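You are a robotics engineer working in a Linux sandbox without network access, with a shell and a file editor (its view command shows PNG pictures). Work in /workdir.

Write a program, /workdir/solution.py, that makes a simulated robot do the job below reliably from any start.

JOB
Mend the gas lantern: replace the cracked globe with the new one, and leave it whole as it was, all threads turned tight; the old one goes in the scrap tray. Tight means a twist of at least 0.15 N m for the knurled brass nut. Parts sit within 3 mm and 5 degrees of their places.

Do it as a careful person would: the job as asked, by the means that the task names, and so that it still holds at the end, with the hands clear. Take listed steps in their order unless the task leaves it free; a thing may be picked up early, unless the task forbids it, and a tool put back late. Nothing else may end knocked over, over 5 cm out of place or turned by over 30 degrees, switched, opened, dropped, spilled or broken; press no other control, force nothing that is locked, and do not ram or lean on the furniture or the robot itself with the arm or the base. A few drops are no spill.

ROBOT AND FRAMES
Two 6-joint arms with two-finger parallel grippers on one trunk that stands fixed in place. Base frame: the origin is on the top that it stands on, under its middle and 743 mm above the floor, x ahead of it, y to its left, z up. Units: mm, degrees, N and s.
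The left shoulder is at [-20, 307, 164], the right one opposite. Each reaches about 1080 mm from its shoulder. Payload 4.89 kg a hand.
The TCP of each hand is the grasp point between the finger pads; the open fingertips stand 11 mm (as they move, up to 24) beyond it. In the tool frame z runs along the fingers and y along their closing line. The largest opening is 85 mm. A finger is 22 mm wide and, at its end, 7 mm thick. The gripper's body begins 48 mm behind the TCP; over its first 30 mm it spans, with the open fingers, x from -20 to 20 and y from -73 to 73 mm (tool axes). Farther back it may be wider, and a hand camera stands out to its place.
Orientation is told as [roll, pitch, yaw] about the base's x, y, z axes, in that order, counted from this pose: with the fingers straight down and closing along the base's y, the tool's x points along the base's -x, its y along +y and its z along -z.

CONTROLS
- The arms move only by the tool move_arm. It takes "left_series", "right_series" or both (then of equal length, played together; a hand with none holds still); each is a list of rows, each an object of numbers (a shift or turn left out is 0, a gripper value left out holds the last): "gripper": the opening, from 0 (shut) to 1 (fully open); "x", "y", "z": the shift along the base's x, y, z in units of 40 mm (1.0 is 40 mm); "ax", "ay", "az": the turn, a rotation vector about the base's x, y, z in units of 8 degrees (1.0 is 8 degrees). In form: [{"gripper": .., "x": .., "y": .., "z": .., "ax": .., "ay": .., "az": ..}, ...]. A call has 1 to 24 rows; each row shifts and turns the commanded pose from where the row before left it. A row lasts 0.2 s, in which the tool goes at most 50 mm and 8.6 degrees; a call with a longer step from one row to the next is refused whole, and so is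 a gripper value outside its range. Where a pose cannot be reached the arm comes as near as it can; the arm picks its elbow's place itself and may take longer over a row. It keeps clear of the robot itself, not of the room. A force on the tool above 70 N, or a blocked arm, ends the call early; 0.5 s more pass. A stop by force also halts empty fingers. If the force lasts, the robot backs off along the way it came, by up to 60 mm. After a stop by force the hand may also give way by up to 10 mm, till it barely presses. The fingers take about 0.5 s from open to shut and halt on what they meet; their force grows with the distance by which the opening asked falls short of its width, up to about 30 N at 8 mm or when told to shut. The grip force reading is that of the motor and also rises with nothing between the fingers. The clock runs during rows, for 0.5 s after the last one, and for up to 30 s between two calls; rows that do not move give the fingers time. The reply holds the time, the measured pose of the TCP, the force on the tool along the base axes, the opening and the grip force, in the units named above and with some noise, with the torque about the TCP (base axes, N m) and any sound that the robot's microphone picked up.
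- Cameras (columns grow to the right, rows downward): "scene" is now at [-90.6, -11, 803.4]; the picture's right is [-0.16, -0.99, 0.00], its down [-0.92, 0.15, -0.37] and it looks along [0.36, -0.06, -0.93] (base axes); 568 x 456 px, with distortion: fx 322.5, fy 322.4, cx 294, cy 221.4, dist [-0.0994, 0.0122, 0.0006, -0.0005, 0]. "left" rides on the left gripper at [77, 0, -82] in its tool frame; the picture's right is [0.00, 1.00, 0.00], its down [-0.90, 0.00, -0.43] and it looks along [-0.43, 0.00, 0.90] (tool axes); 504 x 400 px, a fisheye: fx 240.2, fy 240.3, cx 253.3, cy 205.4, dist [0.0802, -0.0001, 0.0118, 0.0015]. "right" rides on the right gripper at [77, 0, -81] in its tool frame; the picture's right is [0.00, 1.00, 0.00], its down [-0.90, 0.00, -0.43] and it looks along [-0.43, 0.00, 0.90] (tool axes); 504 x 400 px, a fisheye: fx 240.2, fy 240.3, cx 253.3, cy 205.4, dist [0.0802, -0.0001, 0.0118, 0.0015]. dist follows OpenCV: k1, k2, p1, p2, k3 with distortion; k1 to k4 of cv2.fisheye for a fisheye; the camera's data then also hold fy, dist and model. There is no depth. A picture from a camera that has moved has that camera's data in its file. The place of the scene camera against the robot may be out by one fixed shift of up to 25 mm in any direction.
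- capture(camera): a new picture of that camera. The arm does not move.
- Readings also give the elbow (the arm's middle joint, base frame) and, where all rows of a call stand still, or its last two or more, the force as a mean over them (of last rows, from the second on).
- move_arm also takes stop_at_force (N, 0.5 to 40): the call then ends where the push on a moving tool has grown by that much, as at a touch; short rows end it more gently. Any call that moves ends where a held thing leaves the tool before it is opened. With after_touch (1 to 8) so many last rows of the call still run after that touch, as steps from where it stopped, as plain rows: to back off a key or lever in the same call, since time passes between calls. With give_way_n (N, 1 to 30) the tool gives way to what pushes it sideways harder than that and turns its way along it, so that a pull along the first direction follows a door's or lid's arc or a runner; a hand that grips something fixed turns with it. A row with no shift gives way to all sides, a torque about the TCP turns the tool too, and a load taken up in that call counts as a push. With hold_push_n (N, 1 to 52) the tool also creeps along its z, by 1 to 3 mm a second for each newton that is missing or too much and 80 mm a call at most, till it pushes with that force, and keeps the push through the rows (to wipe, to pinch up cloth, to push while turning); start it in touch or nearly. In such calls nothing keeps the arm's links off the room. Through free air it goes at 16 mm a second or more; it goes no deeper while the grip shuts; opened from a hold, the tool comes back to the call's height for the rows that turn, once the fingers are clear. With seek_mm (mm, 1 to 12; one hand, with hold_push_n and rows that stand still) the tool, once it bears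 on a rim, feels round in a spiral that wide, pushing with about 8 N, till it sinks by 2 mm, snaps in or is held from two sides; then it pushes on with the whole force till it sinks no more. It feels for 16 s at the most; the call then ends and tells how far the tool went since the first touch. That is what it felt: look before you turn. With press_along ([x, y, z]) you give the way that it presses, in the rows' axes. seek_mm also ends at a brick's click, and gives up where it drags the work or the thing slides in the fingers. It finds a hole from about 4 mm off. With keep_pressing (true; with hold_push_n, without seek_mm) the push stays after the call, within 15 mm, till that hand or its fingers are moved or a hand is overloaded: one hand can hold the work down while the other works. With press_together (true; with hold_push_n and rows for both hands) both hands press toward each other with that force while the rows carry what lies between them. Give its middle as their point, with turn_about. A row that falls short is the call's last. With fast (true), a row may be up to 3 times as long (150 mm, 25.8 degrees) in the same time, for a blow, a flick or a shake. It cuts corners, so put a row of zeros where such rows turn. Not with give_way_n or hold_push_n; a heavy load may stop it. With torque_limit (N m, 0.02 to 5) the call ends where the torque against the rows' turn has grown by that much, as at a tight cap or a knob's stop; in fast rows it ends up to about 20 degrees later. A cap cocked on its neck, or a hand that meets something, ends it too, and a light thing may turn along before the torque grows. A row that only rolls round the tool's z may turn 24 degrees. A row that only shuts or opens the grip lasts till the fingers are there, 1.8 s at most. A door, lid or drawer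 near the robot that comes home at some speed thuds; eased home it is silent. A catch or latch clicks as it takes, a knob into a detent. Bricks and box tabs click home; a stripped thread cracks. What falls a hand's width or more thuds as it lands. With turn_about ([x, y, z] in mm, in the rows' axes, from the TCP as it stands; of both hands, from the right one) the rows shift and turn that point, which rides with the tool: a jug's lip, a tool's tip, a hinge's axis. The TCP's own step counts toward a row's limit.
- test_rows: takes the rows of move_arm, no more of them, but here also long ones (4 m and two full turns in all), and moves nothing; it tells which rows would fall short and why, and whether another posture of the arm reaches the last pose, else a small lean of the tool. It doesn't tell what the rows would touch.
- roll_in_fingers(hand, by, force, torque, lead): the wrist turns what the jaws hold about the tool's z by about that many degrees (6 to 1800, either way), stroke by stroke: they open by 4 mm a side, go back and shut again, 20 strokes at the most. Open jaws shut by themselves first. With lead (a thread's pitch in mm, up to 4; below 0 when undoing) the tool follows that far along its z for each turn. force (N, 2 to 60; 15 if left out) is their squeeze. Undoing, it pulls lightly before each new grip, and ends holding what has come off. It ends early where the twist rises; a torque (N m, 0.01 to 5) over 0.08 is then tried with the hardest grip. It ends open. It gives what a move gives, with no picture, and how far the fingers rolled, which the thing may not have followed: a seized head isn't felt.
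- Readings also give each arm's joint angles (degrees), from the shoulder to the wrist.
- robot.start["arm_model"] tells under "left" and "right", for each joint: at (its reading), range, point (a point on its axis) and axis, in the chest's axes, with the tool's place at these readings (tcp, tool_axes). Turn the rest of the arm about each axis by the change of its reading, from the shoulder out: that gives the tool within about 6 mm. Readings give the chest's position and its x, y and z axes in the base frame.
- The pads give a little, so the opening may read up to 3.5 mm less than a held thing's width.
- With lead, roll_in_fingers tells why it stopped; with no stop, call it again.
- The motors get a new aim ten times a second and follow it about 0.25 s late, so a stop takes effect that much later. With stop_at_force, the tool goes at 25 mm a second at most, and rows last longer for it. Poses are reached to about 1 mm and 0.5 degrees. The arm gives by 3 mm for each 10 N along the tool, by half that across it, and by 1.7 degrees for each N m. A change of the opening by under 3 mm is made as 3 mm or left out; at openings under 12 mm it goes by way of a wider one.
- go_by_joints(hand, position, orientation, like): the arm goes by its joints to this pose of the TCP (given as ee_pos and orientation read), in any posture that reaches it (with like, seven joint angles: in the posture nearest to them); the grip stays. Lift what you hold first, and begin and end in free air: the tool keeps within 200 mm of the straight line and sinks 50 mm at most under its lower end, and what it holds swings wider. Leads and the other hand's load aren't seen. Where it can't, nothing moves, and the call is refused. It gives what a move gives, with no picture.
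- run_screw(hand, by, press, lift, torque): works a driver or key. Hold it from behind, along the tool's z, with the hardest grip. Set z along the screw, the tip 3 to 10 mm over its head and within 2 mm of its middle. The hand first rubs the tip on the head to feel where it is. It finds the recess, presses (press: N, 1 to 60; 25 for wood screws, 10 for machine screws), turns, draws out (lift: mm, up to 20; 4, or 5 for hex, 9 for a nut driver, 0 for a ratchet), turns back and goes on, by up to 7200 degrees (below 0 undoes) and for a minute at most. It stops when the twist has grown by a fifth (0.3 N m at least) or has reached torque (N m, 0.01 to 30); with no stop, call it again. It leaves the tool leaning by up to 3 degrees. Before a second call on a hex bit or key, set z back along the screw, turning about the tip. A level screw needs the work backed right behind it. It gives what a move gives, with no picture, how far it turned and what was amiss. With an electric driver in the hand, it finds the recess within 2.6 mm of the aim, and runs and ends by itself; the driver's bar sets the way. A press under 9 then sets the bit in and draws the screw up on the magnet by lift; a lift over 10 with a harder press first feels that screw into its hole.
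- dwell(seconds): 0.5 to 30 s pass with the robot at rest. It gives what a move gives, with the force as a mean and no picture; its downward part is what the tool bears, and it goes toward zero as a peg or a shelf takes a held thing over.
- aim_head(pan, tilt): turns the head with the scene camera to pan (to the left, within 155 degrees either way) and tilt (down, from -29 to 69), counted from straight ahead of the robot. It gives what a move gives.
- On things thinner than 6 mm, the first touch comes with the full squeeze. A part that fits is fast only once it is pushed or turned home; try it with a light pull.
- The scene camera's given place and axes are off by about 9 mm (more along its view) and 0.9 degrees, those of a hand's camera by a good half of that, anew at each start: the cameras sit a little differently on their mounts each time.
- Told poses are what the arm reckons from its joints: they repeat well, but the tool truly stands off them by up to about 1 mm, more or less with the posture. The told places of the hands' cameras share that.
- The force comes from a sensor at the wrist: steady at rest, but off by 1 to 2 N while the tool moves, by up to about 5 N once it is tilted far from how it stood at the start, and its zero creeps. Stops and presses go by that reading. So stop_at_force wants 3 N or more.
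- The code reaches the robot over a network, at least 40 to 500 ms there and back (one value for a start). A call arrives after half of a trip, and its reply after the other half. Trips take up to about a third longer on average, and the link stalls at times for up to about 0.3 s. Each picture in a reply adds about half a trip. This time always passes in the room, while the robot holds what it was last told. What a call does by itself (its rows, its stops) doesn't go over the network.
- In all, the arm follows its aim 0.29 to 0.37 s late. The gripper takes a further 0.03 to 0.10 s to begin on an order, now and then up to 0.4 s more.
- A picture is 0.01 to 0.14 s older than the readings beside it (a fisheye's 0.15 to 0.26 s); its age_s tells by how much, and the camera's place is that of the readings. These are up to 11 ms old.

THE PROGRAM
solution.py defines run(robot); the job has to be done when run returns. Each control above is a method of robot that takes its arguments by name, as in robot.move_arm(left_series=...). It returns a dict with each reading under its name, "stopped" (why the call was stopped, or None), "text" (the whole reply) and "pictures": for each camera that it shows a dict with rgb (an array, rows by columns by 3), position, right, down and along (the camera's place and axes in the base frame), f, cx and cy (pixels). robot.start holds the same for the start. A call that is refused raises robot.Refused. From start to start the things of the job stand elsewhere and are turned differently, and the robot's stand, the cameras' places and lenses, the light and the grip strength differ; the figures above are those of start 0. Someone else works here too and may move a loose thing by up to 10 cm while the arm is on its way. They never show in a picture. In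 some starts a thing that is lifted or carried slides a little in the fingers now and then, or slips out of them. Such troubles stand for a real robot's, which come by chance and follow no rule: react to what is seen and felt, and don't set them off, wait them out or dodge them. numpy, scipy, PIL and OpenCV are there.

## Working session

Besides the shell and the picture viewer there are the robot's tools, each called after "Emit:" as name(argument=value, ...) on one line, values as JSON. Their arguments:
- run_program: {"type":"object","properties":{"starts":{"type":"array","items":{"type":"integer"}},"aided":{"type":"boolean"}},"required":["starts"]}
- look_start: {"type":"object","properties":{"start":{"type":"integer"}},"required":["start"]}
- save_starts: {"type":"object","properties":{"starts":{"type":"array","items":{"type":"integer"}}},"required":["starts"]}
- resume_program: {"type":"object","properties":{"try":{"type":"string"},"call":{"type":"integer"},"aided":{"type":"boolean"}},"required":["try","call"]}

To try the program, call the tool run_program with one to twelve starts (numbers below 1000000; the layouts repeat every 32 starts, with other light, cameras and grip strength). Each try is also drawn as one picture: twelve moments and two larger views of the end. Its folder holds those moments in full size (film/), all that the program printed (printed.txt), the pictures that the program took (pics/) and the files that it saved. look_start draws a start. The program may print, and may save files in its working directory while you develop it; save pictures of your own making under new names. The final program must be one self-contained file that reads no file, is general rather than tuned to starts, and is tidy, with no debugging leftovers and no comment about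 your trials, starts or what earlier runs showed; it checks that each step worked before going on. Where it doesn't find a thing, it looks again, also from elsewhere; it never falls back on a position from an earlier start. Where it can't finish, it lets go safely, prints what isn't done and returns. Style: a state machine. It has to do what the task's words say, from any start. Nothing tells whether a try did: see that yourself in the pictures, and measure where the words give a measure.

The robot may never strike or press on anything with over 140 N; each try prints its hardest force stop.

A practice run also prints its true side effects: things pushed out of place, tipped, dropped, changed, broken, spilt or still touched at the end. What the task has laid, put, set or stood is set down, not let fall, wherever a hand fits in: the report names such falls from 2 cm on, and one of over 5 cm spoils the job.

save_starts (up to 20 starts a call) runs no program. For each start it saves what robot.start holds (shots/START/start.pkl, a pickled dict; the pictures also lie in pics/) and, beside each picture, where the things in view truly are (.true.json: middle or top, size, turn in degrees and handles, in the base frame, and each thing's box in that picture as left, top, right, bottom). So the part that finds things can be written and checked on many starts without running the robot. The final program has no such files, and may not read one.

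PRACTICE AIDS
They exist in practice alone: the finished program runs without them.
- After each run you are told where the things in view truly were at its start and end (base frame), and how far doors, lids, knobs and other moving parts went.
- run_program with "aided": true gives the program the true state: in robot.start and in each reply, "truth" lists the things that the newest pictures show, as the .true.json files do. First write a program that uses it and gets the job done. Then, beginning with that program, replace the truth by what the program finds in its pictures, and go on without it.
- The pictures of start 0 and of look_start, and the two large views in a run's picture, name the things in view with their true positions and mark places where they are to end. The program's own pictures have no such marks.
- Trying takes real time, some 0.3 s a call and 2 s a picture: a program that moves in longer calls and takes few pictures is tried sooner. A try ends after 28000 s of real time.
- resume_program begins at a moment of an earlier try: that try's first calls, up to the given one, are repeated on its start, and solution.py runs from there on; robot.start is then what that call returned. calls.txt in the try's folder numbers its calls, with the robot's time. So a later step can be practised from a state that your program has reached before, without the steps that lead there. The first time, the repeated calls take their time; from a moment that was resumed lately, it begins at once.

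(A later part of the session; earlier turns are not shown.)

View /workdir/runs/026_start209/film.png

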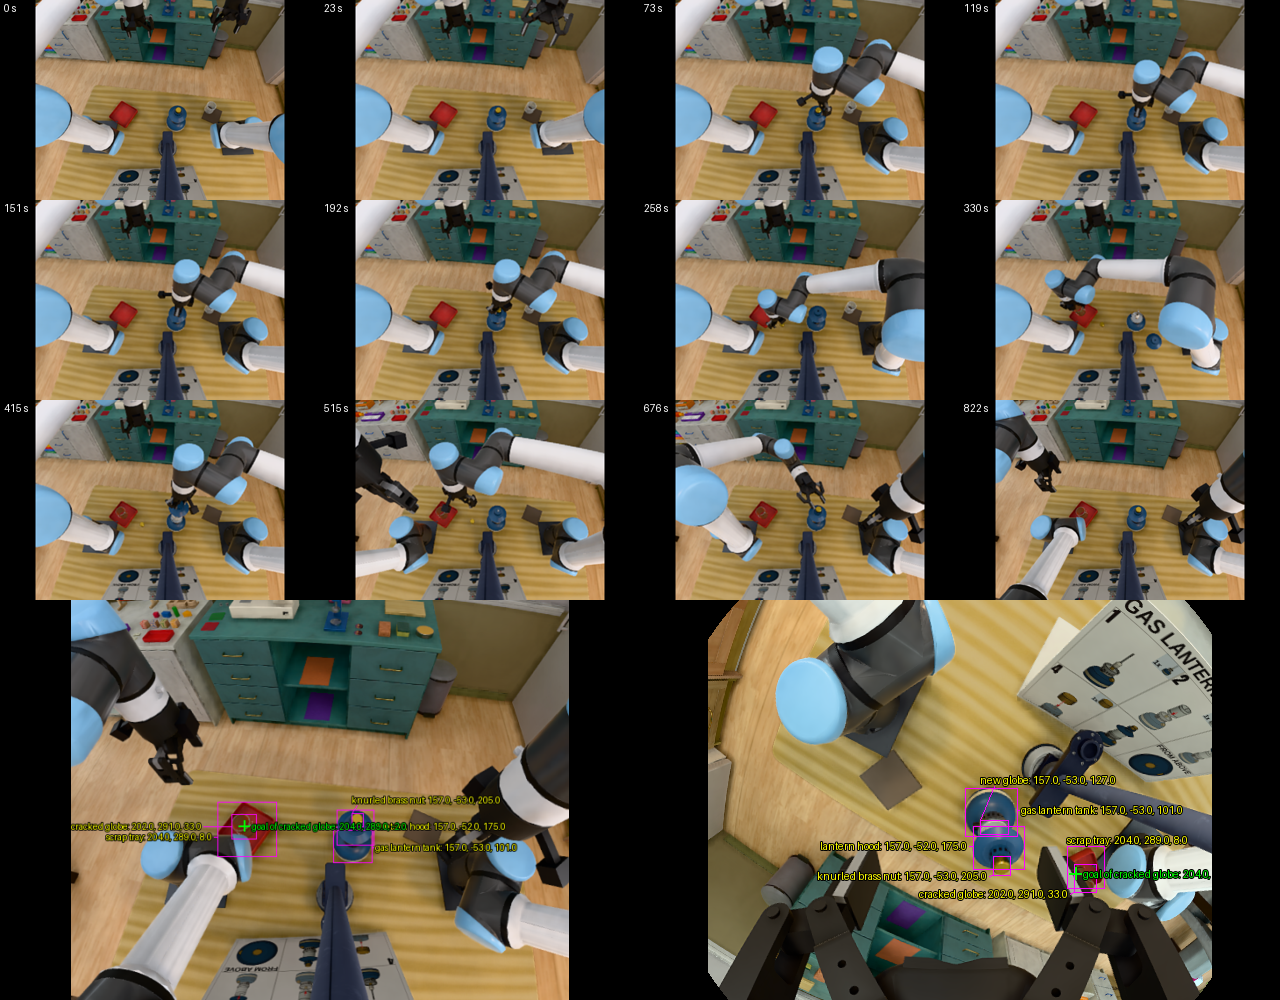

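```bash
cd /workdir && wc -l src/*.py && cat src/h_job.py
```

```text
  127 src/a_head.py
  163 src/b_arm.py
  253 src/c_motion.py
  386 src/d_vision.py
   41 src/e_things.py
  289 src/f_scene.py
  194 src/g_rig.py
  543 src/h_job.py
 1996 total


# ------------------------------------------------------------------- skills

class Worker:
    """The handwork that the job is made of. Each skill raises Trouble where it does not work.

    wary: something has gone wrong, so a loose part may no longer stand upright.
    """

    LOOKOUTS = [(200, -280), (200, 280), (200, 0), (0, -200), (0, 200), (420, -220), (420, 220)]

    def __init__(self, robot):
        self.rig = Rig(robot)
        self.scene = self.rig.scene
        self.puts_tried, self.wary = 0, False

    def glance_round(self, hand):
        """Pictures from where the hand is: straight down, then ever farther across the table."""
        views = [self.rig.look(hand)]
        wrist, facing = hand.aim + Arm.TOOL * UP, bearing(-hand.aim)
        level = hand.arm.stance_at(hand.aim, np.clip(wrap(facing - hand.arm.heading(*hand.stance[:2])), -165, 165))
        for lean in (0, 22, 45):
            axes = turn(lean * compass(facing - 90)) @ hand.arm.pose(level)[1]
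            if self.rig.slip_past(hand, hand.arm.stance(wrist + Arm.TOOL * axes[:, 2], axes)):
                views.append(self.rig.look(hand))
        self.rig.slip_past(hand, level)
        return views

    def calibrate(self, hands):
        """Measure the camera mount of one of these hands on the lantern; returns the hand and its views."""
        hand, low, high = self.rig.best_arc(hands, Rig.SURVEY, FULL_OPENING)
        twists = (low + high) / 2 + np.array([-1, 0, 1]) * min(120, (high - low) / 2)
        hand.grip(FULL_OPENING)
        views = []
        for height, twist in zip(np.repeat(Rig.SURVEY, 3), [*twists, *twists[::-1]]):
            self.rig.go([Option(0, hand, [hand.arm.stance_at(self.scene.on_axis(height), twist)])])
            views.append(self.rig.look(hand))
        self.scene.fit_mount(views)
        return hand, views

    def touch_nut(self, hand):
        """The z of the top of the lantern's nut, by a touch of the shut fingertips."""
        lowest = self.scene.nut.top + (TOUCH_DEPTH - 18) * UP
        hand.grip(0)
        stance = hand.arm.stance_at(lowest, hand.stance[3])
        self.rig.go([Option(0, hand, [raised(stance, 45), stance])])
        if not hand.feel(lowest, force=4.0, shift=2.5):
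            self.scene.lose(self.scene.lantern)
            raise Trouble("the fingers did not meet the lantern's top")
        height = hand.position[2] - TOUCH_DEPTH
        hand.rise()
        return height

    def hunt(self, thing):
        """Look for a thing from above its last place, and then from all over the table."""
        scene = self.scene
        targets = list(self.LOOKOUTS)
        if thing.pose is not None:
            targets = [thing.pose] * 3 + sorted(targets, key=lambda target: level_distance(target, thing.pose))
        for count, target in enumerate(targets):
            try:
                view = self.rig.look_from_above(target)
            except Trouble:
                continue
            thing.views = thing.views[-5:] + [view]
            if (scene.locate(thing, thing.views, anywhere=thing.pose is None or count > 0, fallen=True)
                    if self.rig.active.calibrated else scene.spot_lantern([view])):
                return
        scene.lose(thing)
        raise Trouble(f"the {thing.name} is not to be seen")

    def study(self, part):
        """See from three sides how a part lies."""
        middle = part.shape.middle(part.pose)
        self.scene.lose(part)
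        views = [self.rig.look_from_above(middle, side) for side in (0, 120, 240)]
        if not self.scene.locate(part, views, fallen=True):
            part.ruled_out = part.ruled_out[-3:] + [pillar(middle, 1.5 * part.shape.radius, part.shape.height)]
            raise Trouble(f"the {part.name} is no longer in its place")
        if level_distance(part.shape.middle(part.pose), middle) > 40:
            raise Trouble(f"the {part.name} has moved")

    def confirm(self, thing, view, tolerance):
        """Check that a thing is where it was, and return the little that it is off by."""
        thing = self.scene.lantern if thing in self.scene.mounted else thing
        before = thing.pose
        if not self.scene.locate(thing, [view]):
            self.scene.lose(thing, [view])
            raise Trouble(f"the {thing.name} is no longer in its place")
        if thing.moved_to(before, tolerance):
            raise Trouble(f"the {thing.name} has moved")
        return thing.top - thing.top_in(before)

    def plan_grasp(self, part, goals):
        """Options of one hand to take a part so that it can be put at one of the goals."""
        options = self.rig.grasps(part, part.pose, goals)
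        if not options:
            if part not in self.scene.mounted:
                self.scene.lose(part)
            raise Trouble(f"no hand can take the {part.name} to its place")
        return self.one_handed(options)

    def one_handed(self, options):
        """The options of the hand that has the best one; its camera's mount is measured if need be."""
        hand = min(options, key=lambda option: option.cost).hand
        if not hand.calibrated:
            self.calibrate([hand])
            hand.calibrated = True
        return [option for option in options if option.hand is hand]

    def reach(self, part, options):
        """Bring the open fingers down round a part, looking before and after."""
        hand = options[0].hand
        hand.grip(part.opening)
        hold = self.rig.go(options).hold
        self.confirm(part, self.rig.look(hand), 10)
        position, axes = tool_at(part.pose, hold)
        hand.move(at_height(position, hand.aim[2]), axes)
        if hand.feel(position):
            raise hand.snag(f"the fingers met something on their way to the {part.name}")
        self.confirm(part, self.rig.look(hand), 5)
        hand.move(at_height(tool_at(part.pose, hold)[0], position[2]))
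        return hand

    def lift(self, hand, part):
        """Lift the clamped part into free air, unless more than its own weight comes with it."""
        start, self.puts_tried = hand.aim, 0
        hand.note_hold(part)
        self.measure_hold(hand, self.rig.look(hand, tare=False), standing=True)
        hand.play(hand.line(start + 10 * UP, shift=3.0) + pause(3))
        if hand.force[2] < -5.5:
            hand.part = None
            hand.move(start, shift=3.0)
            raise Trouble(f"the {part.name} does not come free")
        self.scene.mounted.pop(part, None)
        self.scene.restack()
        self.check_grip(hand)
        hand.rise()
        self.measure_hold(hand, self.rig.look(hand))

    def check_grip(self, hand):
        if not hand.spans(hand.part):
            raise Trouble(f"the {hand.part.name} has slipped out of the fingers")

    def measure_hold(self, hand, view, standing=False, freedom=None):
        """See how the part sits in the fingers. While it stands its height is known; later it may slide down.

        The more a new pose differs from the old one, the better it has to fit.
        """
        self.check_grip(hand)
        part = hand.part
        pose, score = part.fit([view], part.pose, 3, 3, range(-15, 7, 3), freedom)
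        change = np.linalg.norm(pose[:3] - part.pose[:3]) + angle_between(axis_of(pose), axis_of(part.pose))
        if score >= max(part.scores[0], part.shape.match([view], part.pose[None])[0] + min(0.014 * change, 0.08)):
            ranged = part.ranged(pose, view, part.top, UP if standing else at_height(view.place - part.top, 0))
            part.pose = ranged if standing or np.linalg.norm(ranged - pose) < 3.5 else pose
            hand.note_hold(part)

    def lower(self, hand, height, tolerance):
        """Feel the held part down till its foot stands at this height."""
        def gap():
            return hand.held_pose[2] - height

        for push in (0, 7, 7):
            if push:
                hand.play(pause(6), hold_push_n=push, press_along=[0, 0, -1])
            if not (gap() > 8 and hand.feel(hand.aim - (gap() - 6) * UP)
                    or hand.feel(hand.aim - (gap() + tolerance + 5) * UP, shift=2.0)):
                raise Trouble(f"the {hand.part.name} found nothing to stand on")
            self.check_grip(hand)
            if gap() > tolerance - 1:
                self.measure_hold(hand, self.rig.look(hand, tare=False), freedom=(3, 0, 0))
            if gap() <= tolerance:
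                return
        raise hand.snag(f"the {hand.part.name} does not go down into its place")

    def put(self, hand, goals, support):
        """Put the held part at one of the goals, which are on the support, or on the table without one."""
        scene, part = self.scene, hand.part
        spin_cost = 0.2 if part is scene.hood and support is scene.lantern else 0.0
        options = []
        for rank, goal in enumerate(goals):
            for option in self.rig.options(hand, part, goal, hand.hold, spin_cost):
                option.cost += 5 * np.sqrt(rank)
                options.append(option)
        goal = self.rig.go(options).pose
        foot, view = goal[:3], self.rig.look(hand)
        self.measure_hold(hand, view)
        if support and support.shown_in(view.behind([part])):
            foot = foot + self.confirm(support, view, 10)
        goal = pose_of(foot, turn(turn_between(axis_of(part.pose), axis_of(goal))) @ frame_of(part.pose))
        position, axes = tool_at(goal, hand.hold)
        hand.move(at_height(position, hand.aim[2]), axes)
        self.lower(hand, foot[2], 3.0 if support is scene.lantern else 8.0)
        part.pose = goal
        scene.lose(part)
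        hand.let_go(part.opening)
        hand.rise()
        view = self.rig.look(hand)
        for thing in filter(None, (part, support)):
            if not scene.locate(thing, [view]):
                self.hunt(thing)

    def set_down(self, hand):
        """Put the held part on a free place; it is laid on its side where the hold does not let it stand."""
        self.puts_tried = 0
        self.put(hand, self.scene.table_spots(hand.part, lying=hand.pitch > 70), None)

    def take(self, part, goals):
        hand = self.reach(part, self.plan_grasp(part, goals))
        hand.clamp(part)
        self.lift(hand, part)
        return hand

    def tip_hood(self):
        """The upturned hood is too wide for the fingers: press its brim down so that it lies on its side."""
        rig, hood, options = self.rig, self.scene.hood, []
        for direction in range(0, 360, 30):
            outward = compass(direction + 180)
            start = hood.pose[:3] + 44 * outward + (TOUCH_DEPTH + 4.5) * UP
            lying = hood.shape.resting(hood.top + 25 * outward, hood.rests[1], direction)
            later = min((option.cost for option in rig.grasps(hood, lying, self.scene.seat_of(hood))), default=400)
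            for hand, twist in itertools.product(rig.able_hands(), range(-120, 121, 60)):
                stances = [hand.arm.stance_at(start + way, twist) for way in (60 * UP, 0 * UP, 22 * outward - 25 * UP)]
                room = rig.room(hand, stances, [hood], opening=1).min()
                if room > rig.SCANT_ROOM:
                    options.append(Option(later + rig.effort(hand, stances[1], room), hand, stances, lying))
        if not options:
            raise Trouble("no hand can reach the upturned hood")
        options = self.one_handed(options)
        options[0].hand.grip(0)
        option = rig.go(options)
        hand, shift = option.hand, self.confirm(hood, rig.look(option.hand), 10)
        for stance in option.stances[1:]:
            if hand.feel(hand.arm.pose(stance)[0] + shift, force=8.0):
                raise hand.snag("the hood does not tip")
        hood.pose = option.pose
        hand.rise()

    def stops(self, part, goals, lying):
        """Free places to which a part can be brought as it lies now, and from which it can go on to a goal."""
        spots = [spot for spot in self.scene.table_spots(part, lying)[:10] if self.rig.grasps(part, spot, goals[:1])]
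        return spots if self.rig.grasps(part, part.pose, spots) else []

    def make_ready(self, part, goals):
        """See how a loose part lies; stand it up, or at least lay it so that one hold brings it to a goal."""
        for _ in range(4):
            self.study(part)
            tilt, ready = tilt_of(part.pose), self.rig.grasps(part, part.pose, goals)
            stops = self.stops(part, goals, lying=False) if tilt > 45 or not ready else []
            if ready and not stops:
                return
            if part is self.scene.hood and tilt > 150:
                self.tip_hood()
            else:
                stops = stops or self.stops(part, goals, lying=True)
                self.put(self.take(part, stops), stops, None)
        raise Trouble(f"the {part.name} does not stay as it is laid")

    def transfer(self, part, goals, support=None):
        """Bring a part to one of the goals. A hold that cannot serve or has failed twice is given up for another."""
        hand = self.rig.active
        if hand.part is part and (hand.pitch > 105 or self.puts_tried >= 2):
            self.set_down(hand)
        if hand.part is not part:
            if self.wary and part not in self.scene.mounted:
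                self.make_ready(part, goals)
            hand = self.take(part, goals)
        self.puts_tried += 1
        self.put(hand, goals, support)

    def reach_nut(self, undoing):
        """Bring a hand round the nut, at the start of its stroke; returns the hand and the stroke's twists."""
        scene, nut = self.scene, self.scene.nut
        height, lift = scene.mounted[nut] + nut.grip_height, scene.lift_at(nut.pose)
        hands = [hand for hand in self.rig.hands if hand.calibrated]
        hand, *arc = self.rig.best_arc(hands, (height, height + lift), nut.opening)
        first, last = (hand.arm.stance_at(scene.on_axis(height), twist) for twist in (arc if undoing else arc[::-1]))
        hold = hold_of(nut.pose, *hand.arm.pose(first))
        self.reach(nut, [Option(0, hand, [raised(first, lift), first, last, raised(last, lift)], hold=hold)])
        return hand, first[3], last[3]

    def regrip_nut(self, hand, twist):
        """Let go of the nut, roll back to this twist and take the nut again."""
        nut = self.scene.nut
        hand.let_go(nut.width + 12)
        hand.play(hand.line(at_height(hand.aim, nut.pose[2] + nut.grip_height))
                  + hand.roll(twist - hand.stance[3]) + pause(3))
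        hand.tare()
        hand.clamp(nut)

    def note_turn(self, angle):
        scene = self.scene
        scene.mount(scene.nut, np.clip(scene.mounted[scene.nut] + angle / 360 * THREAD_PITCH, NUT_TIGHT, NUT_LOOSE))

    def nut_is_free(self, hand):
        """Pull lightly at the nut, in two steps; tells whether it follows."""
        for pull in (Hand.GIVE[2] * hand.force[2] + 1.4, 1.5):
            hand.play([row(pull * UP)] + pause(3))
            if hand.force[2] < -3.2:
                return False
        return True

    def unscrew(self):
        """Turn the nut till a light pull lifts it. Where it is stiff, a firm push keeps the lantern from turning."""
        nut = self.scene.nut
        hand, first, last = self.reach_nut(undoing=True)
        stroke, stiff = last - first, True
        hand.clamp(nut)
        for _ in range(int(MOST_TURNING / stroke)):
            if self.nut_is_free(hand):
                nut.pose = upright(hand.position - nut.grip_height * UP)
                self.lift(hand, nut)
                return
            if stiff:
                self.regrip_nut(hand, first)
                hand.play(pause(4) + hand.roll(60, step=10), hold_push_n=15)
            self.regrip_nut(hand, first)
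            stiff = not hand.play([row(-2 * UP)] + hand.roll(35, step=9)
                                  + hand.roll(stroke - 35, rise=stroke / 360 * THREAD_PITCH) + pause(2),
                                  torque_limit=RUNNING_TORQUE)
            self.note_turn(hand.stance[3] - first)
        raise Trouble("the nut does not come off its thread")

    def screw_down(self):
        """Run the nut down its thread and draw it tight; returns the torque that it took."""
        scene, nut = self.scene, self.scene.nut
        hand, first, last = self.reach_nut(undoing=False)
        for _ in range(int(MOST_TURNING / (first - last))):
            self.regrip_nut(hand, first)
            step = 22 if scene.mounted[nut] > NUT_TIGHT + 2 else 9
            ran_free = hand.play(pause(2) + hand.roll(last - first, step), hold_push_n=8, torque_limit=RUNNING_TORQUE)
            self.note_turn(hand.stance[3] - first)
            torque = 0.0 if ran_free else self.draw_tight(hand, first)
            if torque > TIGHT_TORQUE:
                scene.mount(nut, NUT_TIGHT)
                hand.let_go(nut.opening)
                hand.rise()
                return torque
        raise Trouble("the nut does not get tight")

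    def draw_tight(self, hand, twist):
        """Turn on in small steps under a firm push; returns the mean torque of the last three.

        Fingers that have crept down the nut take it anew, lest they rub on the hood.
        """
        nut, torques = self.scene.nut, [0.0] * 3
        self.regrip_nut(hand, min(twist, hand.stance[3] + 60))
        while len(torques) < 15 and np.mean(torques[-3:]) <= TIGHT_TORQUE:
            if hand.position[2] < nut.pose[2] + nut.grip_height - 3.5:
                self.regrip_nut(hand, hand.stance[3])
            hand.play([row(Hand.GIVE * (hand.force[2] - 11) * UP)] + hand.roll(-4))
            torques.append(hand.torque)
        return np.mean(torques[-3:])

    def back_off(self):
        """After a setback: let go of what is not held, and rise into free air."""
        hand, part = self.rig.active, self.rig.active.part
        self.wary = True
        hand.rest()
        if part and not hand.spans(part):
            part.pose = upright(at_height(hand.held_pose, self.scene.table), part.pose[5])
            self.scene.lose(part)
            hand.let_go(part.opening)
        elif not part and hand.clamped:
            hand.let_go(hand.clamped.opening)
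        hand.rise()


# ------------------------------------------------------------ state machine

class State(Enum):
    LOOK_ROUND = "find the lantern"
    CALIBRATE = "measure the lantern's place and height"
    FIND_THINGS = "find the scrap tray and the new globe"
    UNSCREW = "unscrew the nut"
    NUT_ASIDE = "set the nut aside"
    HOOD_ASIDE = "set the hood aside"
    SCRAP_GLOBE = "put the cracked globe in the scrap tray"
    FIT_GLOBE = "fit the new globe"
    FIT_HOOD = "put the hood back"
    FIT_NUT = "put the nut back"
    TIGHTEN = "tighten the nut"
    INSPECT = "check the finished work"
    WITHDRAW = "take the hands clear"
    RECOVER = "get over a setback"
    GIVE_UP = "let go safely"
    DONE = "done"


class Job:
    """The state machine. Each state has a method of its name, which returns the next state."""

    MOST_SETBACKS = 11

    def __init__(self, robot):
        self.errors = (Trouble, robot.Refused)
        self.worker = Worker(robot)
        self.scene, self.rig = self.worker.scene, self.worker.rig
        self.step = State.LOOK_ROUND
        self.setbacks = dict.fromkeys(State, 0)
        self.may_redo = True

    def run(self):
        state = self.step
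        while state is not State.DONE:
            if state not in (State.RECOVER, State.GIVE_UP):
                self.step = state
            self.rig.variety = 10.0 * max(self.setbacks[self.step] - 1, 0)
            try:
                state = getattr(self, state.name.lower())()
            except self.errors as trouble:
                print(f"Setback in trying to {self.step.value}: {trouble}.")
                self.setbacks[self.step] += 1
                state = State.RECOVER if self.setbacks[self.step] <= self.MOST_SETBACKS else State.GIVE_UP

    def look_round(self):
        scene = self.scene
        scene.overview = [view for hand in self.rig.hands for view in self.worker.glance_round(hand)]
        found = scene.spot_lantern(scene.overview)
        scene.spot_leaflet(scene.overview, margin=20)
        if not found:
            self.worker.hunt(scene.lantern)
        return State.CALIBRATE

    def calibrate(self):
        scene = self.scene
        hand, views = self.worker.calibrate(self.rig.hands)
        scene.table = self.worker.touch_nut(hand) - NUT_TIGHT - NUT.height
        scene.fit_mount(views)
        hand.calibrated = True
        scene.overview = [view for view in scene.overview if view.mount is hand.mount] + views
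        scene.spot_leaflet(scene.overview, margin=5)
        return State.FIND_THINGS

    def find_things(self):
        scene = self.scene
        for thing in (scene.tray, scene.new_globe):
            if thing.pose is None and not scene.locate(thing, scene.overview, anywhere=True):
                self.worker.hunt(thing)
        self.worker.plan_grasp(scene.old_globe, scene.tray_spots())
        self.worker.plan_grasp(scene.new_globe, scene.seat_of(scene.new_globe))
        return State.UNSCREW

    def unscrew(self):
        if self.scene.nut in self.scene.mounted:
            self.worker.unscrew()
        return State.NUT_ASIDE

    def nut_aside(self):
        self._take_off(self.scene.nut)
        return State.HOOD_ASIDE

    def hood_aside(self):
        self._take_off(self.scene.hood)
        return State.SCRAP_GLOBE

    def scrap_globe(self):
        scene, globe = self.scene, self.scene.old_globe
        if self.rig.active.part is globe or not scene.in_tray(globe):
            self.worker.transfer(globe, scene.tray_spots(), scene.tray)
        if not scene.in_tray(globe):
            raise Trouble("the cracked globe is not in the tray")
        return State.FIT_GLOBE

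    def fit_globe(self):
        self._fit(self.scene.new_globe)
        return State.FIT_HOOD

    def fit_hood(self):
        self._fit(self.scene.hood)
        return State.FIT_NUT

    def fit_nut(self):
        self._fit(self.scene.nut)
        return State.TIGHTEN

    def tighten(self):
        scene = self.scene
        torque = self.worker.screw_down()
        gap = self.worker.touch_nut(self.rig.active) - scene.nut.top[2]
        print(f"The nut took {torque:.2f} N m and is {abs(gap):.1f} mm from its first height.")
        if gap < 2.5:
            return State.INSPECT
        may_redo, self.may_redo = self.may_redo, False
        return State.UNSCREW if may_redo else State.GIVE_UP

    def inspect(self):
        scene = self.scene
        for thing in (scene.lantern, scene.tray, scene.old_globe):
            self.worker.hunt(thing)
        self.scrap_globe()
        return State.WITHDRAW

    def withdraw(self):
        for hand in self.rig.hands:
            if hand.aim[2] < self.scene.table + 340:
                self.rig.slip_past(hand, raised(hand.stance, self.scene.table + 400 - hand.aim[2]))
        print("The lantern is mended and the cracked globe is in the scrap tray.")
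        return State.DONE

    def recover(self):
        self.worker.back_off()
        for thing in self.scene.things:
            if thing.lost:
                self.worker.hunt(thing)
        return self.step

    def give_up(self):
        for action in (self.worker.back_off, self._set_down, self.worker.back_off):
            try:
                action()
            except self.errors as trouble:
                print(f"Setback in letting go: {trouble}.")
        steps = list(State)
        undone = steps[steps.index(self.step):steps.index(State.WITHDRAW)] or [self.step]
        print("Not done: " + "; ".join(step.value for step in undone) + ".")
        return State.DONE

    def _take_off(self, part):
        if part in self.scene.mounted or self.rig.active.part is part:
            self.worker.transfer(part, self.scene.table_spots(part))

    def _fit(self, part):
        self.worker.transfer(part, self.scene.seat_of(part), self.scene.lantern)
        if part not in self.scene.mounted:
            raise Trouble(f"the {part.name} does not sit in its place")

    def _set_down(self):
        """Stand a held part on a free place, or failing that on whatever is under it."""
        hand = self.rig.active
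        try:
            if hand.part:
                self.worker.set_down(hand)
        finally:
            if hand.part:
                hand.feel(hand.aim - (hand.held_pose[2] - self.scene.table) * UP)
                hand.let_go(hand.part.opening)


def run(robot):
    Job(robot).run()
```

```bash
cd /workdir && wc -l runs/026_start209/calls.txt && head -c 1500 runs/026_start209/calls.txt && ls runs/026_start209/pics | wc -l
```

```text
500 runs/026_start209/calls.txt
1 1.1 s dwell
2 1.2 s capture
3 1.5 s test_rows
4 4.0 s move_arm
5 5.1 s dwell
6 5.3 s capture
7 5.5 s test_rows
8 6.9 s move_arm
9 8.0 s dwell
10 8.1 s capture
11 8.4 s test_rows
12 9.7 s move_arm
13 10.9 s dwell
14 11.0 s capture
15 11.3 s test_rows
16 13.2 s move_arm
17 14.3 s dwell
18 14.5 s capture
19 14.8 s test_rows
20 17.4 s move_arm
21 18.5 s dwell
22 18.6 s capture
23 18.9 s test_rows
24 20.4 s move_arm
25 21.6 s dwell
26 21.7 s capture
27 21.9 s test_rows
28 23.3 s move_arm
29 24.4 s dwell
30 24.6 s capture
31 24.9 s test_rows
32 26.8 s move_arm
33 50.4 s move_arm
34 50.6 s test_rows
35 55.7 s move_arm
36 56.9 s dwell
37 57.0 s capture
38 57.3 s test_rows
39 59.2 s move_arm
40 60.4 s dwell
41 60.5 s capture
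42 60.8 s test_rows
43 62.7 s move_arm
44 63.8 s dwell
45 64.0 s capture
46 64.2 s test_rows
47 65.5 s move_arm
48 66.7 s dwell
49 66.8 s capture
50 67.1 s test_rows
51 69.2 s move_arm
52 70.4 s dwell
53 70.5 s capture
54 70.8 s test_rows
55 72.9 s move_arm
56 74.2 s dwell
57 74.3 s capture
58 82.1 s move_arm
59 82.2 s test_rows
60 83.2 s move_arm
61 87.0 s move_arm
62 88.2 s move_arm
63 110.4 s move_arm
64 110.6 s test_rows
65 112.1 s move_arm
66 113.2 s dwell
67 113.4 s capture
68 116.0 s move_arm
69 119.1 s move_arm
70 120.2 s dwell
71 120.3 s capture
72 122.8 s move_arm
73 124.0 s move_arm
74 125.5 s move_arm
75 127.1 s move_arm
76 128.8 s move_arm
77 130.0 s move_arm
78 132.9 s move_arm
79 134.4 s move_arm
80 136.6 s move_arm
81 137.7 s move_arm
82 142.4 s 180
```

```bash
cd /workdir && cp solution.py old/solution_run026.py && cp -r src old/src_v5 && cat build && cat dev/tail.py && cat dev/sg dev/seg 2>/dev/null; cat dev/t46.py
```

```text
#!/bin/bash
cd /workdir; cat src/*.py > solution.py
for x in "$@"; do cat dev/$x.py >> solution.py; done
python -c "import ast;ast.parse(open('solution.py').read())" && wc -l solution.py


import pickle, time
NAMES={'lantern':'gas lantern tank','nut':'knurled brass nut','hood':'lantern hood','cracked globe':'cracked globe','new globe':'new globe','scrap tray':'lantern scrap'}
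HT={'lantern':214,'nut':18,'hood':42,'cracked globe':70,'new globe':70,'scrap tray':8}
np.set_printoptions(precision=1,suppress=True,linewidth=200)
class Spy:
    def __init__(s,r):
        s.r=r; s.start=r.start; s.Refused=r.Refused; s.T={}; s.n=0; s.log=open('calls.log','w'); s.t=0; s.k=0; s.note(r.start,'start')
    def say(s,*a): print('#',s.n,*a,file=s.log,flush=True)
    def note(s,rep,name):
        ch=[]; s.t=rep.get('t',s.t)
        for t in rep.get('truth') or []:
            o=s.T.get(t['name']); c=t.get('centre',t.get('top'))
            if o is None or np.abs(np.subtract(o.get('centre',o.get('top')),c)).max()>0 or o.get('tilt')!=t.get('tilt') or o.get('yaw')!=t.get('yaw'): ch.append((t['name'].split()[-2][:3]+t['name'].split()[-1],[int(v) for v in c],t.get('yaw'),t.get('tilt')))
            s.T[t['name']]=t
        ex=[x for x in rep['text'].split('\n') if not x.startswith(('left_','right_','left joints','right joints','chest','head','t:'))]
        [print('!!',s.n,x[:70]) for x in ex if ('leant' in x or 'sound' in x or 'heard' in x or 'out of reach' in x) and s.k<3 and not setattr(s,'k',s.k+1)]
        h='left' if 'left' in name else 'right'
        print(s.n,name,rep.get('t'),*[rep.get(h+'_'+k) for k in('ee_pos','orientation','wrist_force','torque','gripper_width')] if 'move' in name else '',ch,ex,file=s.log,flush=True)
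    def __getattr__(s,name):
        def f(**kw):
            rep=getattr(s.r,name)(**kw); s.n+=1; s.note(rep,name+' '+' '.join(k if 'series' in k else f'{k}={v}' for k,v in kw.items()))
            if name=='capture': s.pic=rep['pictures'][kw['camera']]
            return rep
        return f
def spy_on(obj,name,after=None,before=None):
    f=getattr(obj,name)
    def g(*a,**k):
        if before: before(*a,**k)
        r=f(*a,**k)
        if after: after(r,*a,**k)
        return r
    setattr(obj,name,g)
def extra(job,R): pass
def run(robot):
    R=Spy(robot); job=Job(R); sc=job.scene; t0=time.time()
    def err(thing,pose):
        t=R.T.get(NAMES[thing.name])
        return pose[:3] if t is None else pose[:3]+HT[thing.name]/2*axis_of(pose)-t.get('centre',t.get('top'))
    def saved(v,hand,**k):
        pickle.dump(dict(pic=R.pic,hand=hand.name,position=hand.position,axes=hand.axes,opening=hand.opening,truth=dict(R.T),tag=job.step.name,mount=hand.mount.copy(),free=v.free_depth.astype(np.float16),table=sc.table,shoulders=sc.arm_feet,poses={t.name:t.pose for t in sc.things},mounted={p.name:h for p,h in sc.mounted.items()},held=hand.part and hand.part.name),open(f'v{R.n:03d}_{job.step.name}.pkl','wb'))
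    spy_on(job.rig,'look',saved)
    for t in sc.things:
        spy_on(t,'fit',lambda r,views,centre,radius,*a,t=t,**k:R.say('FIT',job.step.name,t.name.replace(' ','_'),'r%d'%radius,'v%d'%len(views),'%.2f'%r[1],*err(t,r[0]).round(1),'tilt %.1f'%np.hypot(*r[0][3:5]),R.T.get(NAMES[t.name],{}).get('tilt')))
    spy_on(sc,'spot_lantern',lambda r,v:R.say('SPOT',r,r and err(sc.lantern,sc.lantern.pose)))
    spy_on(sc,'fit_mount',lambda r,v:R.say('MOUNT',v[0].mount,err(sc.lantern,sc.lantern.pose),'table %.1f'%sc.table,*['%.2f'%sc.lantern.shape.match([x],sc.lantern.pose[None])[0] for x in v]))
    G=globals(); old_tent=tent
    def tent2(*a): R.say('LEAF',a[0],round(a[1]),R.T.get('lantern leaflet',{}).get('centre')); return old_tent(*a)
    G['tent']=tent2
    spy_on(job.rig,'travel',lambda r,h,st,*a:R.say('TRAVEL',h.name,r,st[0]))
    spy_on(job.rig,'slip_past',lambda r,h,st:r and R.say('SLIP',h.name,r,st))
    used=[]
    spy_on(job.worker,'lift',before=lambda h,p:used.append('%s%d'%(h.name[0],round(angle_between(h.axes[:,2],-UP)))))
    for s in list(State)[:-1]: spy_on(job,s.name.lower(),before=lambda s=s:R.say('STATE',s.name,R.t))
    extra(job,R)
    job.run(); print(*used,'%ds'%R.t)
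#!/bin/bash
/workdir/dev/seg $1 $2 $3 170 | grep -vE "r10 |r20 |r33 |r520|SLIP" | sed -E 's/^([0-9]+) +(left|right) (\S+ +)?\S+ (\S+ \S+ \S+ \S+ \S+ \S+) \S+ \S+ (\S+) \S+ \S+ \S+ (\S+) ( |\()/\1 \4 Fz \5 w\6 \7/' | cut -c1-${4:-110}
#!/bin/bash
# seg RUN from to [width]
awk -v a=$2 -v b=$3 '{n=($1=="#")?$2:$1} n>=a && n<=b' /workdir/runs/$1/calls.log | grep -vE "dwell.*\[\] \[\]|capture.*None \[\]|r130|every row is in|TRAVEL.*True" | sed -E 's/stop_at_force=/F/; s/\(left hand\)|\(right hand\)|stopped in row|press_along=\[0, 0, -1\]|FIT [A-Z_]+ //g' | /workdir/dev/lg ${4:-170}
from dv import *
ims=[]
run=sys.argv[1]
for n in map(int,sys.argv[2:]):
    v=load(run,n); part=v.N[v.d['held']]; p,s=part.fit([v],part.pose,3,3,range(-15,7,3)); k=part.shape.match([v],part.pose[None])[0]
    q=refine([v],part.shape,part.pose,[3,3,3,4,4,.01]); t=v.d['truth'][NAMES[part.name]]
    print(n,t['centre'],t['tilt'],*[(part.shape.middle(x),round(tilt_of(x),1),'%.2f e%.2f f%.2f'%(part.shape.match([v],x[None])[0],part.shape.edge_match([v],x[None])[0],part.shape.face_match([v],x[None])[0])) for x in(part.pose,p,q)],sep='\n  ')
    box=(165,160,345,340)
    ims+=[draw(v,[(part.shape,part.pose)],2,box),draw(v,[(part.shape,p)],2,box)]
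show(ims,4)
```

```bash
cd /workdir && cat src/a_head.py src/c_motion.py
```

```text
"""Mend the gas lantern: nut and hood off, globes swapped, hood and nut on.

Units are mm, degrees, N and N m; places are in the robot's base frame.
The parts of this file: geometry, arm model, path planning, robot driver,
vision, the scene, getting about in it, and the state machine of the job.
"""
import copy
import functools
import itertools
from dataclasses import dataclass, field
from enum import Enum

import cv2
import numpy as np
from scipy.spatial.transform import Rotation

UP = np.array([0.0, 0.0, 1.0])
FINGERS_DOWN = np.diag([-1.0, 1.0, -1.0])
FULL_OPENING = 85.0
TOUCH_DEPTH = 23.6


class Trouble(Exception):
    """A step did not work."""


# ----------------------------------------------------------------- geometry

def unit(v):
    return v / np.maximum(np.linalg.norm(v, axis=-1, keepdims=True), 1e-9)


def dot(a, b):
    return np.sum(a * b, axis=-1)


def wrap(angle):
    return (angle + 180.0) % 360.0 - 180.0


def turn(rotation_vector):
    return Rotation.from_rotvec(rotation_vector, degrees=True).as_matrix()


def turn_vector(matrix):
    return Rotation.from_matrix(matrix).as_rotvec(degrees=True)


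def turn_between(a, b):
    """The shortest rotation vector that takes direction a to direction b."""
    return unit(np.cross(a, b) + [1e-8, 0, 0]) * angle_between(a, b)


def angle_between(a, b):
    return np.degrees(np.arctan2(np.linalg.norm(np.cross(a, b)), dot(a, b)))


def compass(angle):
    """The level unit vector at this angle from the base's x."""
    angle = np.radians(angle)
    return np.stack([np.cos(angle), np.sin(angle), 0.0 * angle], axis=-1)


def bearing(v):
    return np.degrees(np.arctan2(v[..., 1], v[..., 0]))


def level_distance(a, b):
    return np.linalg.norm(np.asarray(a)[..., :2] - np.asarray(b)[..., :2], axis=-1)


def at_height(point, z):
    return np.array([point[0], point[1], z])


def grid(*ranges):
    return np.stack(np.meshgrid(*ranges, indexing="ij"), axis=-1).reshape(-1, len(ranges)).astype(float)


def ring(radius, height=0.0, count=8):
    return radius * compass(np.arange(count) * 360 / count) + height * UP


# A pose is [x, y, z, tilt x, tilt y, yaw]: the middle of a thing's foot, its
# tilt as a level rotation vector, and its turn about its own axis.
# A hold is the tool's position and axes in the frame of a thing.

def upright(foot, yaw=0.0):
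    foot, yaw = np.asarray(foot, float), np.asarray(yaw, float)
    return np.concatenate(np.broadcast_arrays(foot, yaw[..., None] * UP), axis=-1)


def raised(pose, lift):
    return pose + [0, 0, lift, 0, 0, 0]


def frame_of(poses):
    return turn(poses[..., 3:] * [1, 1, 0]) @ turn(poses[..., 3:] * UP)


def axis_of(poses):
    return frame_of(poses)[..., 2]


def tilt_of(pose):
    return angle_between(axis_of(pose), UP)


def pose_of(foot, frame):
    tilt = turn_between(UP, frame[:, 2])
    return np.r_[foot, tilt[:2], bearing((turn(-tilt) @ frame)[:, 0])]


def to_base(poses, points):
    """Points given in the frames of poses, in the base frame."""
    return poses[..., None, :3] + points @ np.swapaxes(frame_of(poses), -1, -2)


def hold_of(pose, position, axes):
    frame = frame_of(pose)
    return frame.T @ (position - pose[:3]), frame.T @ axes


def tool_at(pose, hold):
    """The tool's position and axes when it has this hold on a thing in this pose."""
    frame = frame_of(pose)
    return pose[:3] + frame @ hold[0], frame @ hold[1]


# ------------------------------------------------------------ path planning

ROW_SHIFT, ROW_TURN, ROW_ROLL = 42.0, 8.0, 23.5
CARRY_SHIFT = 30.0


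def row_count(a, b, shift=ROW_SHIFT):
    """How many rows the way between two stances takes."""
    step = b - a
    if np.abs(step).sum() - abs(step[3]) < 1e-6:
        return abs(step[3]) / ROW_ROLL
    length = np.linalg.norm([np.radians(step[0]) * max(a[1], b[1]), step[1], step[2]])
    return max(length / shift, np.linalg.norm([abs(step[0] + step[3]), *step[4:]]) / ROW_TURN)


def fill_in(corners, shift=ROW_SHIFT, density=1.0):
    pieces = [np.linspace(a, b, int(np.ceil(density * row_count(a, b, shift))) + 1)[1:]
              for a, b in zip(corners, corners[1:])]
    return np.vstack([corners[0]] + pieces)


def routes(start, goal):
    """Ways from one stance to another as lists of corners, the quickest first."""
    found = [[start, goal]]
    (low, high), middle = sorted([start[2], goal[2]]), (start + goal) / 2
    heights = [high + rise for rise in (-300, -200, -100, 0, 40, 90, 150, 220, 300) if high + rise >= low]
    for height, steep, timing in itertools.product(heights, (True, False), ("along", "first", "last", "halfway")):
        up, over = start.copy(), goal.copy()
        if steep:
            up[2] = over[2] = height
        leave, arrive = up.copy(), over.copy()
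        if timing == "first":
            leave[3] = goal[3]
        if timing == "last":
            arrive[3] = start[3]
        for detour, shares in itertools.product((0, 60, -60, 130, -130, 220, -220), ((0.5, 0.5), (0.1, 0.9))):
            ways = [leave + share * (arrive - leave) for share in shares]
            for way, twist in zip(ways, (start[3], goal[3])):
                way[1:4] = max(middle[1] + detour, Arm.OFFSET + 30), height, twist if timing == "halfway" else way[3]
            found.append([start, up, leave, *ways, arrive, over, goal])
    return sorted(found, key=lambda way: sum(row_count(a, b) for a, b in zip(way, way[1:])))


def plan_route(start, goal, clearance):
    """The quickest route that keeps a margin; near its ends it may be as close as they are."""
    ends = np.array([start, goal])
    end_gaps = clearance(ends)

    def places(stances):
        return stances[:, 1:2] * compass(stances[:, 0]) + 0.15 * stances[:, 2:3] * UP

    @functools.cache
    def margin_of(a, b):
        stances = fill_in([np.array(a), np.array(b)], density=3.0)
        gaps, away = clearance(stances), np.linalg.norm(places(stances)[:, None] - places(ends), axis=-1)
        return gaps[gaps < np.min(end_gaps - 4 + 0.2 * away, axis=1)].min(initial=np.inf)

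    ways = routes(start, goal) if end_gaps[1] >= 0 else []
    for margin, corners in itertools.product((24.0, 10.0), ways):
        if all(margin_of(tuple(a), tuple(b)) >= margin for a, b in zip(corners, corners[1:])):
            return corners
    return None


# ------------------------------------------------------------- robot driver

def row(shift=(0, 0, 0), rotation=(0, 0, 0), opening=None):
    values = np.r_[np.divide(shift, 40.0), np.divide(rotation, 8.0)]
    result = dict(zip(("x", "y", "z", "ax", "ay", "az"), values.tolist()))
    if opening is not None:
        result["gripper"] = float(np.clip(opening / FULL_OPENING, 0, 1))
    return result


def pause(count):
    return [row()] * count


class Hand:
    """One arm with its gripper: readings, and moves that keep track of the commanded pose (the aim).

    clamped is the part that the fingers are shut on, part the one that moves with them.
    snags are the places where the hand was held up.
    """

    GIVE = np.array([0.15, 0.15, 0.3])

    def __init__(self, robot, name):
        self.robot, self.name = robot, name
        self.arm = Arm(robot.start["arm_model"][name], robot.start["chest position"])
        self.reply = robot.start
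        self.force_zero, self.torque_zero = np.zeros(3), 0.0
        self.aim, self.aim_axes = self.position, self.axes
        self.free_height = self.aim[2]
        self.mount, self.calibrated = np.zeros(6), False
        self.clamped = self.part = self.hold = None
        self.snags = []

    def reading(self, key):
        return np.array(self.reply[f"{self.name}_{key}"], float)

    @property
    def position(self):
        return self.reading("ee_pos")

    @property
    def axes(self):
        return Rotation.from_euler("xyz", self.reading("orientation"), degrees=True).as_matrix() @ FINGERS_DOWN

    @property
    def stance(self):
        return self.arm.stance(self.aim, self.aim_axes)

    @property
    def opening(self):
        return float(self.reading("gripper_width"))

    @property
    def force(self):
        return self.reading("wrist_force") - self.force_zero

    @property
    def torque(self):
        return self.reading("torque")[2] - self.torque_zero

    @property
    def held_pose(self):
        frame = self.axes @ self.hold[1].T
        return pose_of(self.position - frame @ self.hold[0], frame)

    @property
    def load(self):
        """Capsules across the foot of the held part and round its middle, in the tool's frame."""
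        if self.part is None:
            return []
        shape, (position, axes) = self.part.shape, self.hold
        ends, middle = (ring(shape.radius - 8, 10) - position) @ axes, (shape.height / 2 * UP - position) @ axes
        return [(a, b, 12) for a, b in zip(ends[:4], ends[4:])] + [(middle, middle, self.part.width / 2)]

    @property
    def pitch(self):
        """How far the hold leans from the held part's axis."""
        return angle_between(self.hold[1][:, 2], -UP)

    def limbs(self, stances):
        """Capsules round arm and load in these stances, from the fixed column outward."""
        _, links = self.arm.links(np.atleast_2d(stances), self.opening, self.load)
        return [(a, b, radius) for starts, ends, radius in links.values() for a, b in zip(starts, ends)]

    def rest(self):
        self.reply = self.robot.dwell(seconds=0.5)

    def tare(self):
        self.force_zero, self.torque_zero = self.reading("wrist_force"), self.reading("torque")[2]

    def snag(self, message):
        self.snags.append(self.position)
        return Trouble(message)

    def play(self, rows, **options):
        """Run rows; tells whether they ran to their end without a stop."""
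        for first in range(0, len(rows), 24):
            batch = rows[first:first + 24]
            self.reply = self.robot.move_arm(**{f"{self.name}_series": batch}, **options)
            for step in batch:
                self.aim = self.aim + [40 * step[key] for key in ("x", "y", "z")]
                self.aim_axes = turn([8 * step[key] for key in ("ax", "ay", "az")]) @ self.aim_axes
            self._follow_reading()
            if "blocked" in (self.reply["stopped"] or ""):
                raise self.snag(f"the {self.name} arm met something")
            if self.reply["stopped"]:
                return False
        return True

    def _follow_reading(self):
        """Stops and presses move the commanded pose; take that over from the readings."""
        unloaded = self.position - self.GIVE * self.force
        self.aim = np.where(np.abs(unloaded - self.aim) > 1.5, unloaded, self.aim)
        error = turn_vector(self.axes @ self.aim_axes.T)
        self.aim_axes = turn(np.where(np.abs(error) > 1.5, error, 0)) @ self.aim_axes

    def line(self, target, axes=None, shift=CARRY_SHIFT):
        way = np.asarray(target) - self.aim
        rotation = np.zeros(3) if axes is None else turn_vector(axes @ self.aim_axes.T)
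        count = 1 + int(max(np.linalg.norm(way) / shift, np.linalg.norm(rotation) / ROW_TURN))
        return [row(way / count, rotation / count)] * count

    def move(self, target, axes=None, shift=CARRY_SHIFT):
        self.play(self.line(target, axes, shift))
        self._expect(target)

    def feel(self, target, force=5.0, shift=4.0):
        """Go slowly toward the target; tells whether the tool touched something."""
        return not self.play(self.line(target, shift=shift), stop_at_force=force)

    def _steps(self, stances):
        positions, axes = self.arm.pose(stances)
        return zip(np.diff(positions, axis=0), (turn_vector(b @ a.T) for a, b in zip(axes, axes[1:])), axes[:, :, 2])

    def can_follow(self, corners):
        stances = fill_in(corners)
        stances = stances[np.linspace(0, len(stances) - 1, np.clip(len(stances), 2, 25)).round().astype(int)]
        rows = [row(way, rotation) for way, rotation, _ in self._steps(stances)]
        return f"{self.name} hand would fall short" not in self.robot.test_rows(**{f"{self.name}_series": rows})

    def follow(self, corners):
        rows = []
        for way, rotation, along in self._steps(fill_in(corners, CARRY_SHIFT if self.part else ROW_SHIFT)):
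            only_rolls = np.linalg.norm(way) < 1e-6 and abs(unit(rotation) @ along) > 0.9999
            count = 1 + int(max(np.linalg.norm(way) / 48, np.linalg.norm(rotation) / (23.9 if only_rolls else 8.4)))
            rows += [row(way / count, rotation / count)] * count
        self.play(rows)
        self.free_height = self.aim[2]
        self._expect(self.arm.pose(corners[-1])[0])

    def _expect(self, target):
        if self.reply["stopped"] or np.linalg.norm(self.position - target) > 6:
            raise Trouble(f"the {self.name} hand did not end its move ({self.reply['stopped'] or 'it fell short'})")

    def rise(self):
        """Go straight back up to where the last way through free air ended."""
        self.move(at_height(self.aim, max(self.aim[2], self.free_height)), shift=20.0)

    def grip(self, opening):
        self.play([row(opening=opening)])

    def spans(self, part):
        return abs(self.opening - part.width) < 4.5

    def clamp(self, part):
        """Squeeze a part fully, yet so that empty fingers would stay apart."""
        self.grip(part.width - 14)
        self.clamped = part
        if not self.spans(part):
            raise Trouble(f"the fingers did not close on the {part.name}")

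    def note_hold(self, part):
        self.part, self.hold = part, hold_of(part.pose, self.position, self.axes)

    def let_go(self, opening):
        """Take the push off, then open."""
        self.play([row((self.position[2] - self.aim[2]) * UP), row(), row(opening=opening)])
        self.clamped = self.part = self.hold = None
        if self.opening < min(opening, FULL_OPENING) - 4:
            self.grip(opening)

    def roll(self, angle, step=ROW_ROLL, rise=0.0):
        """Rows that turn the tool about its own axis, anticlockwise as seen from behind it."""
        count = 1 + int(abs(angle) / step)
        back = -self.aim_axes[:, 2]
        return [row(rise / count * back, angle / count * back)] * count
```

```bash
cd /workdir && ./build tail
```

```text
2053 solution.py
```

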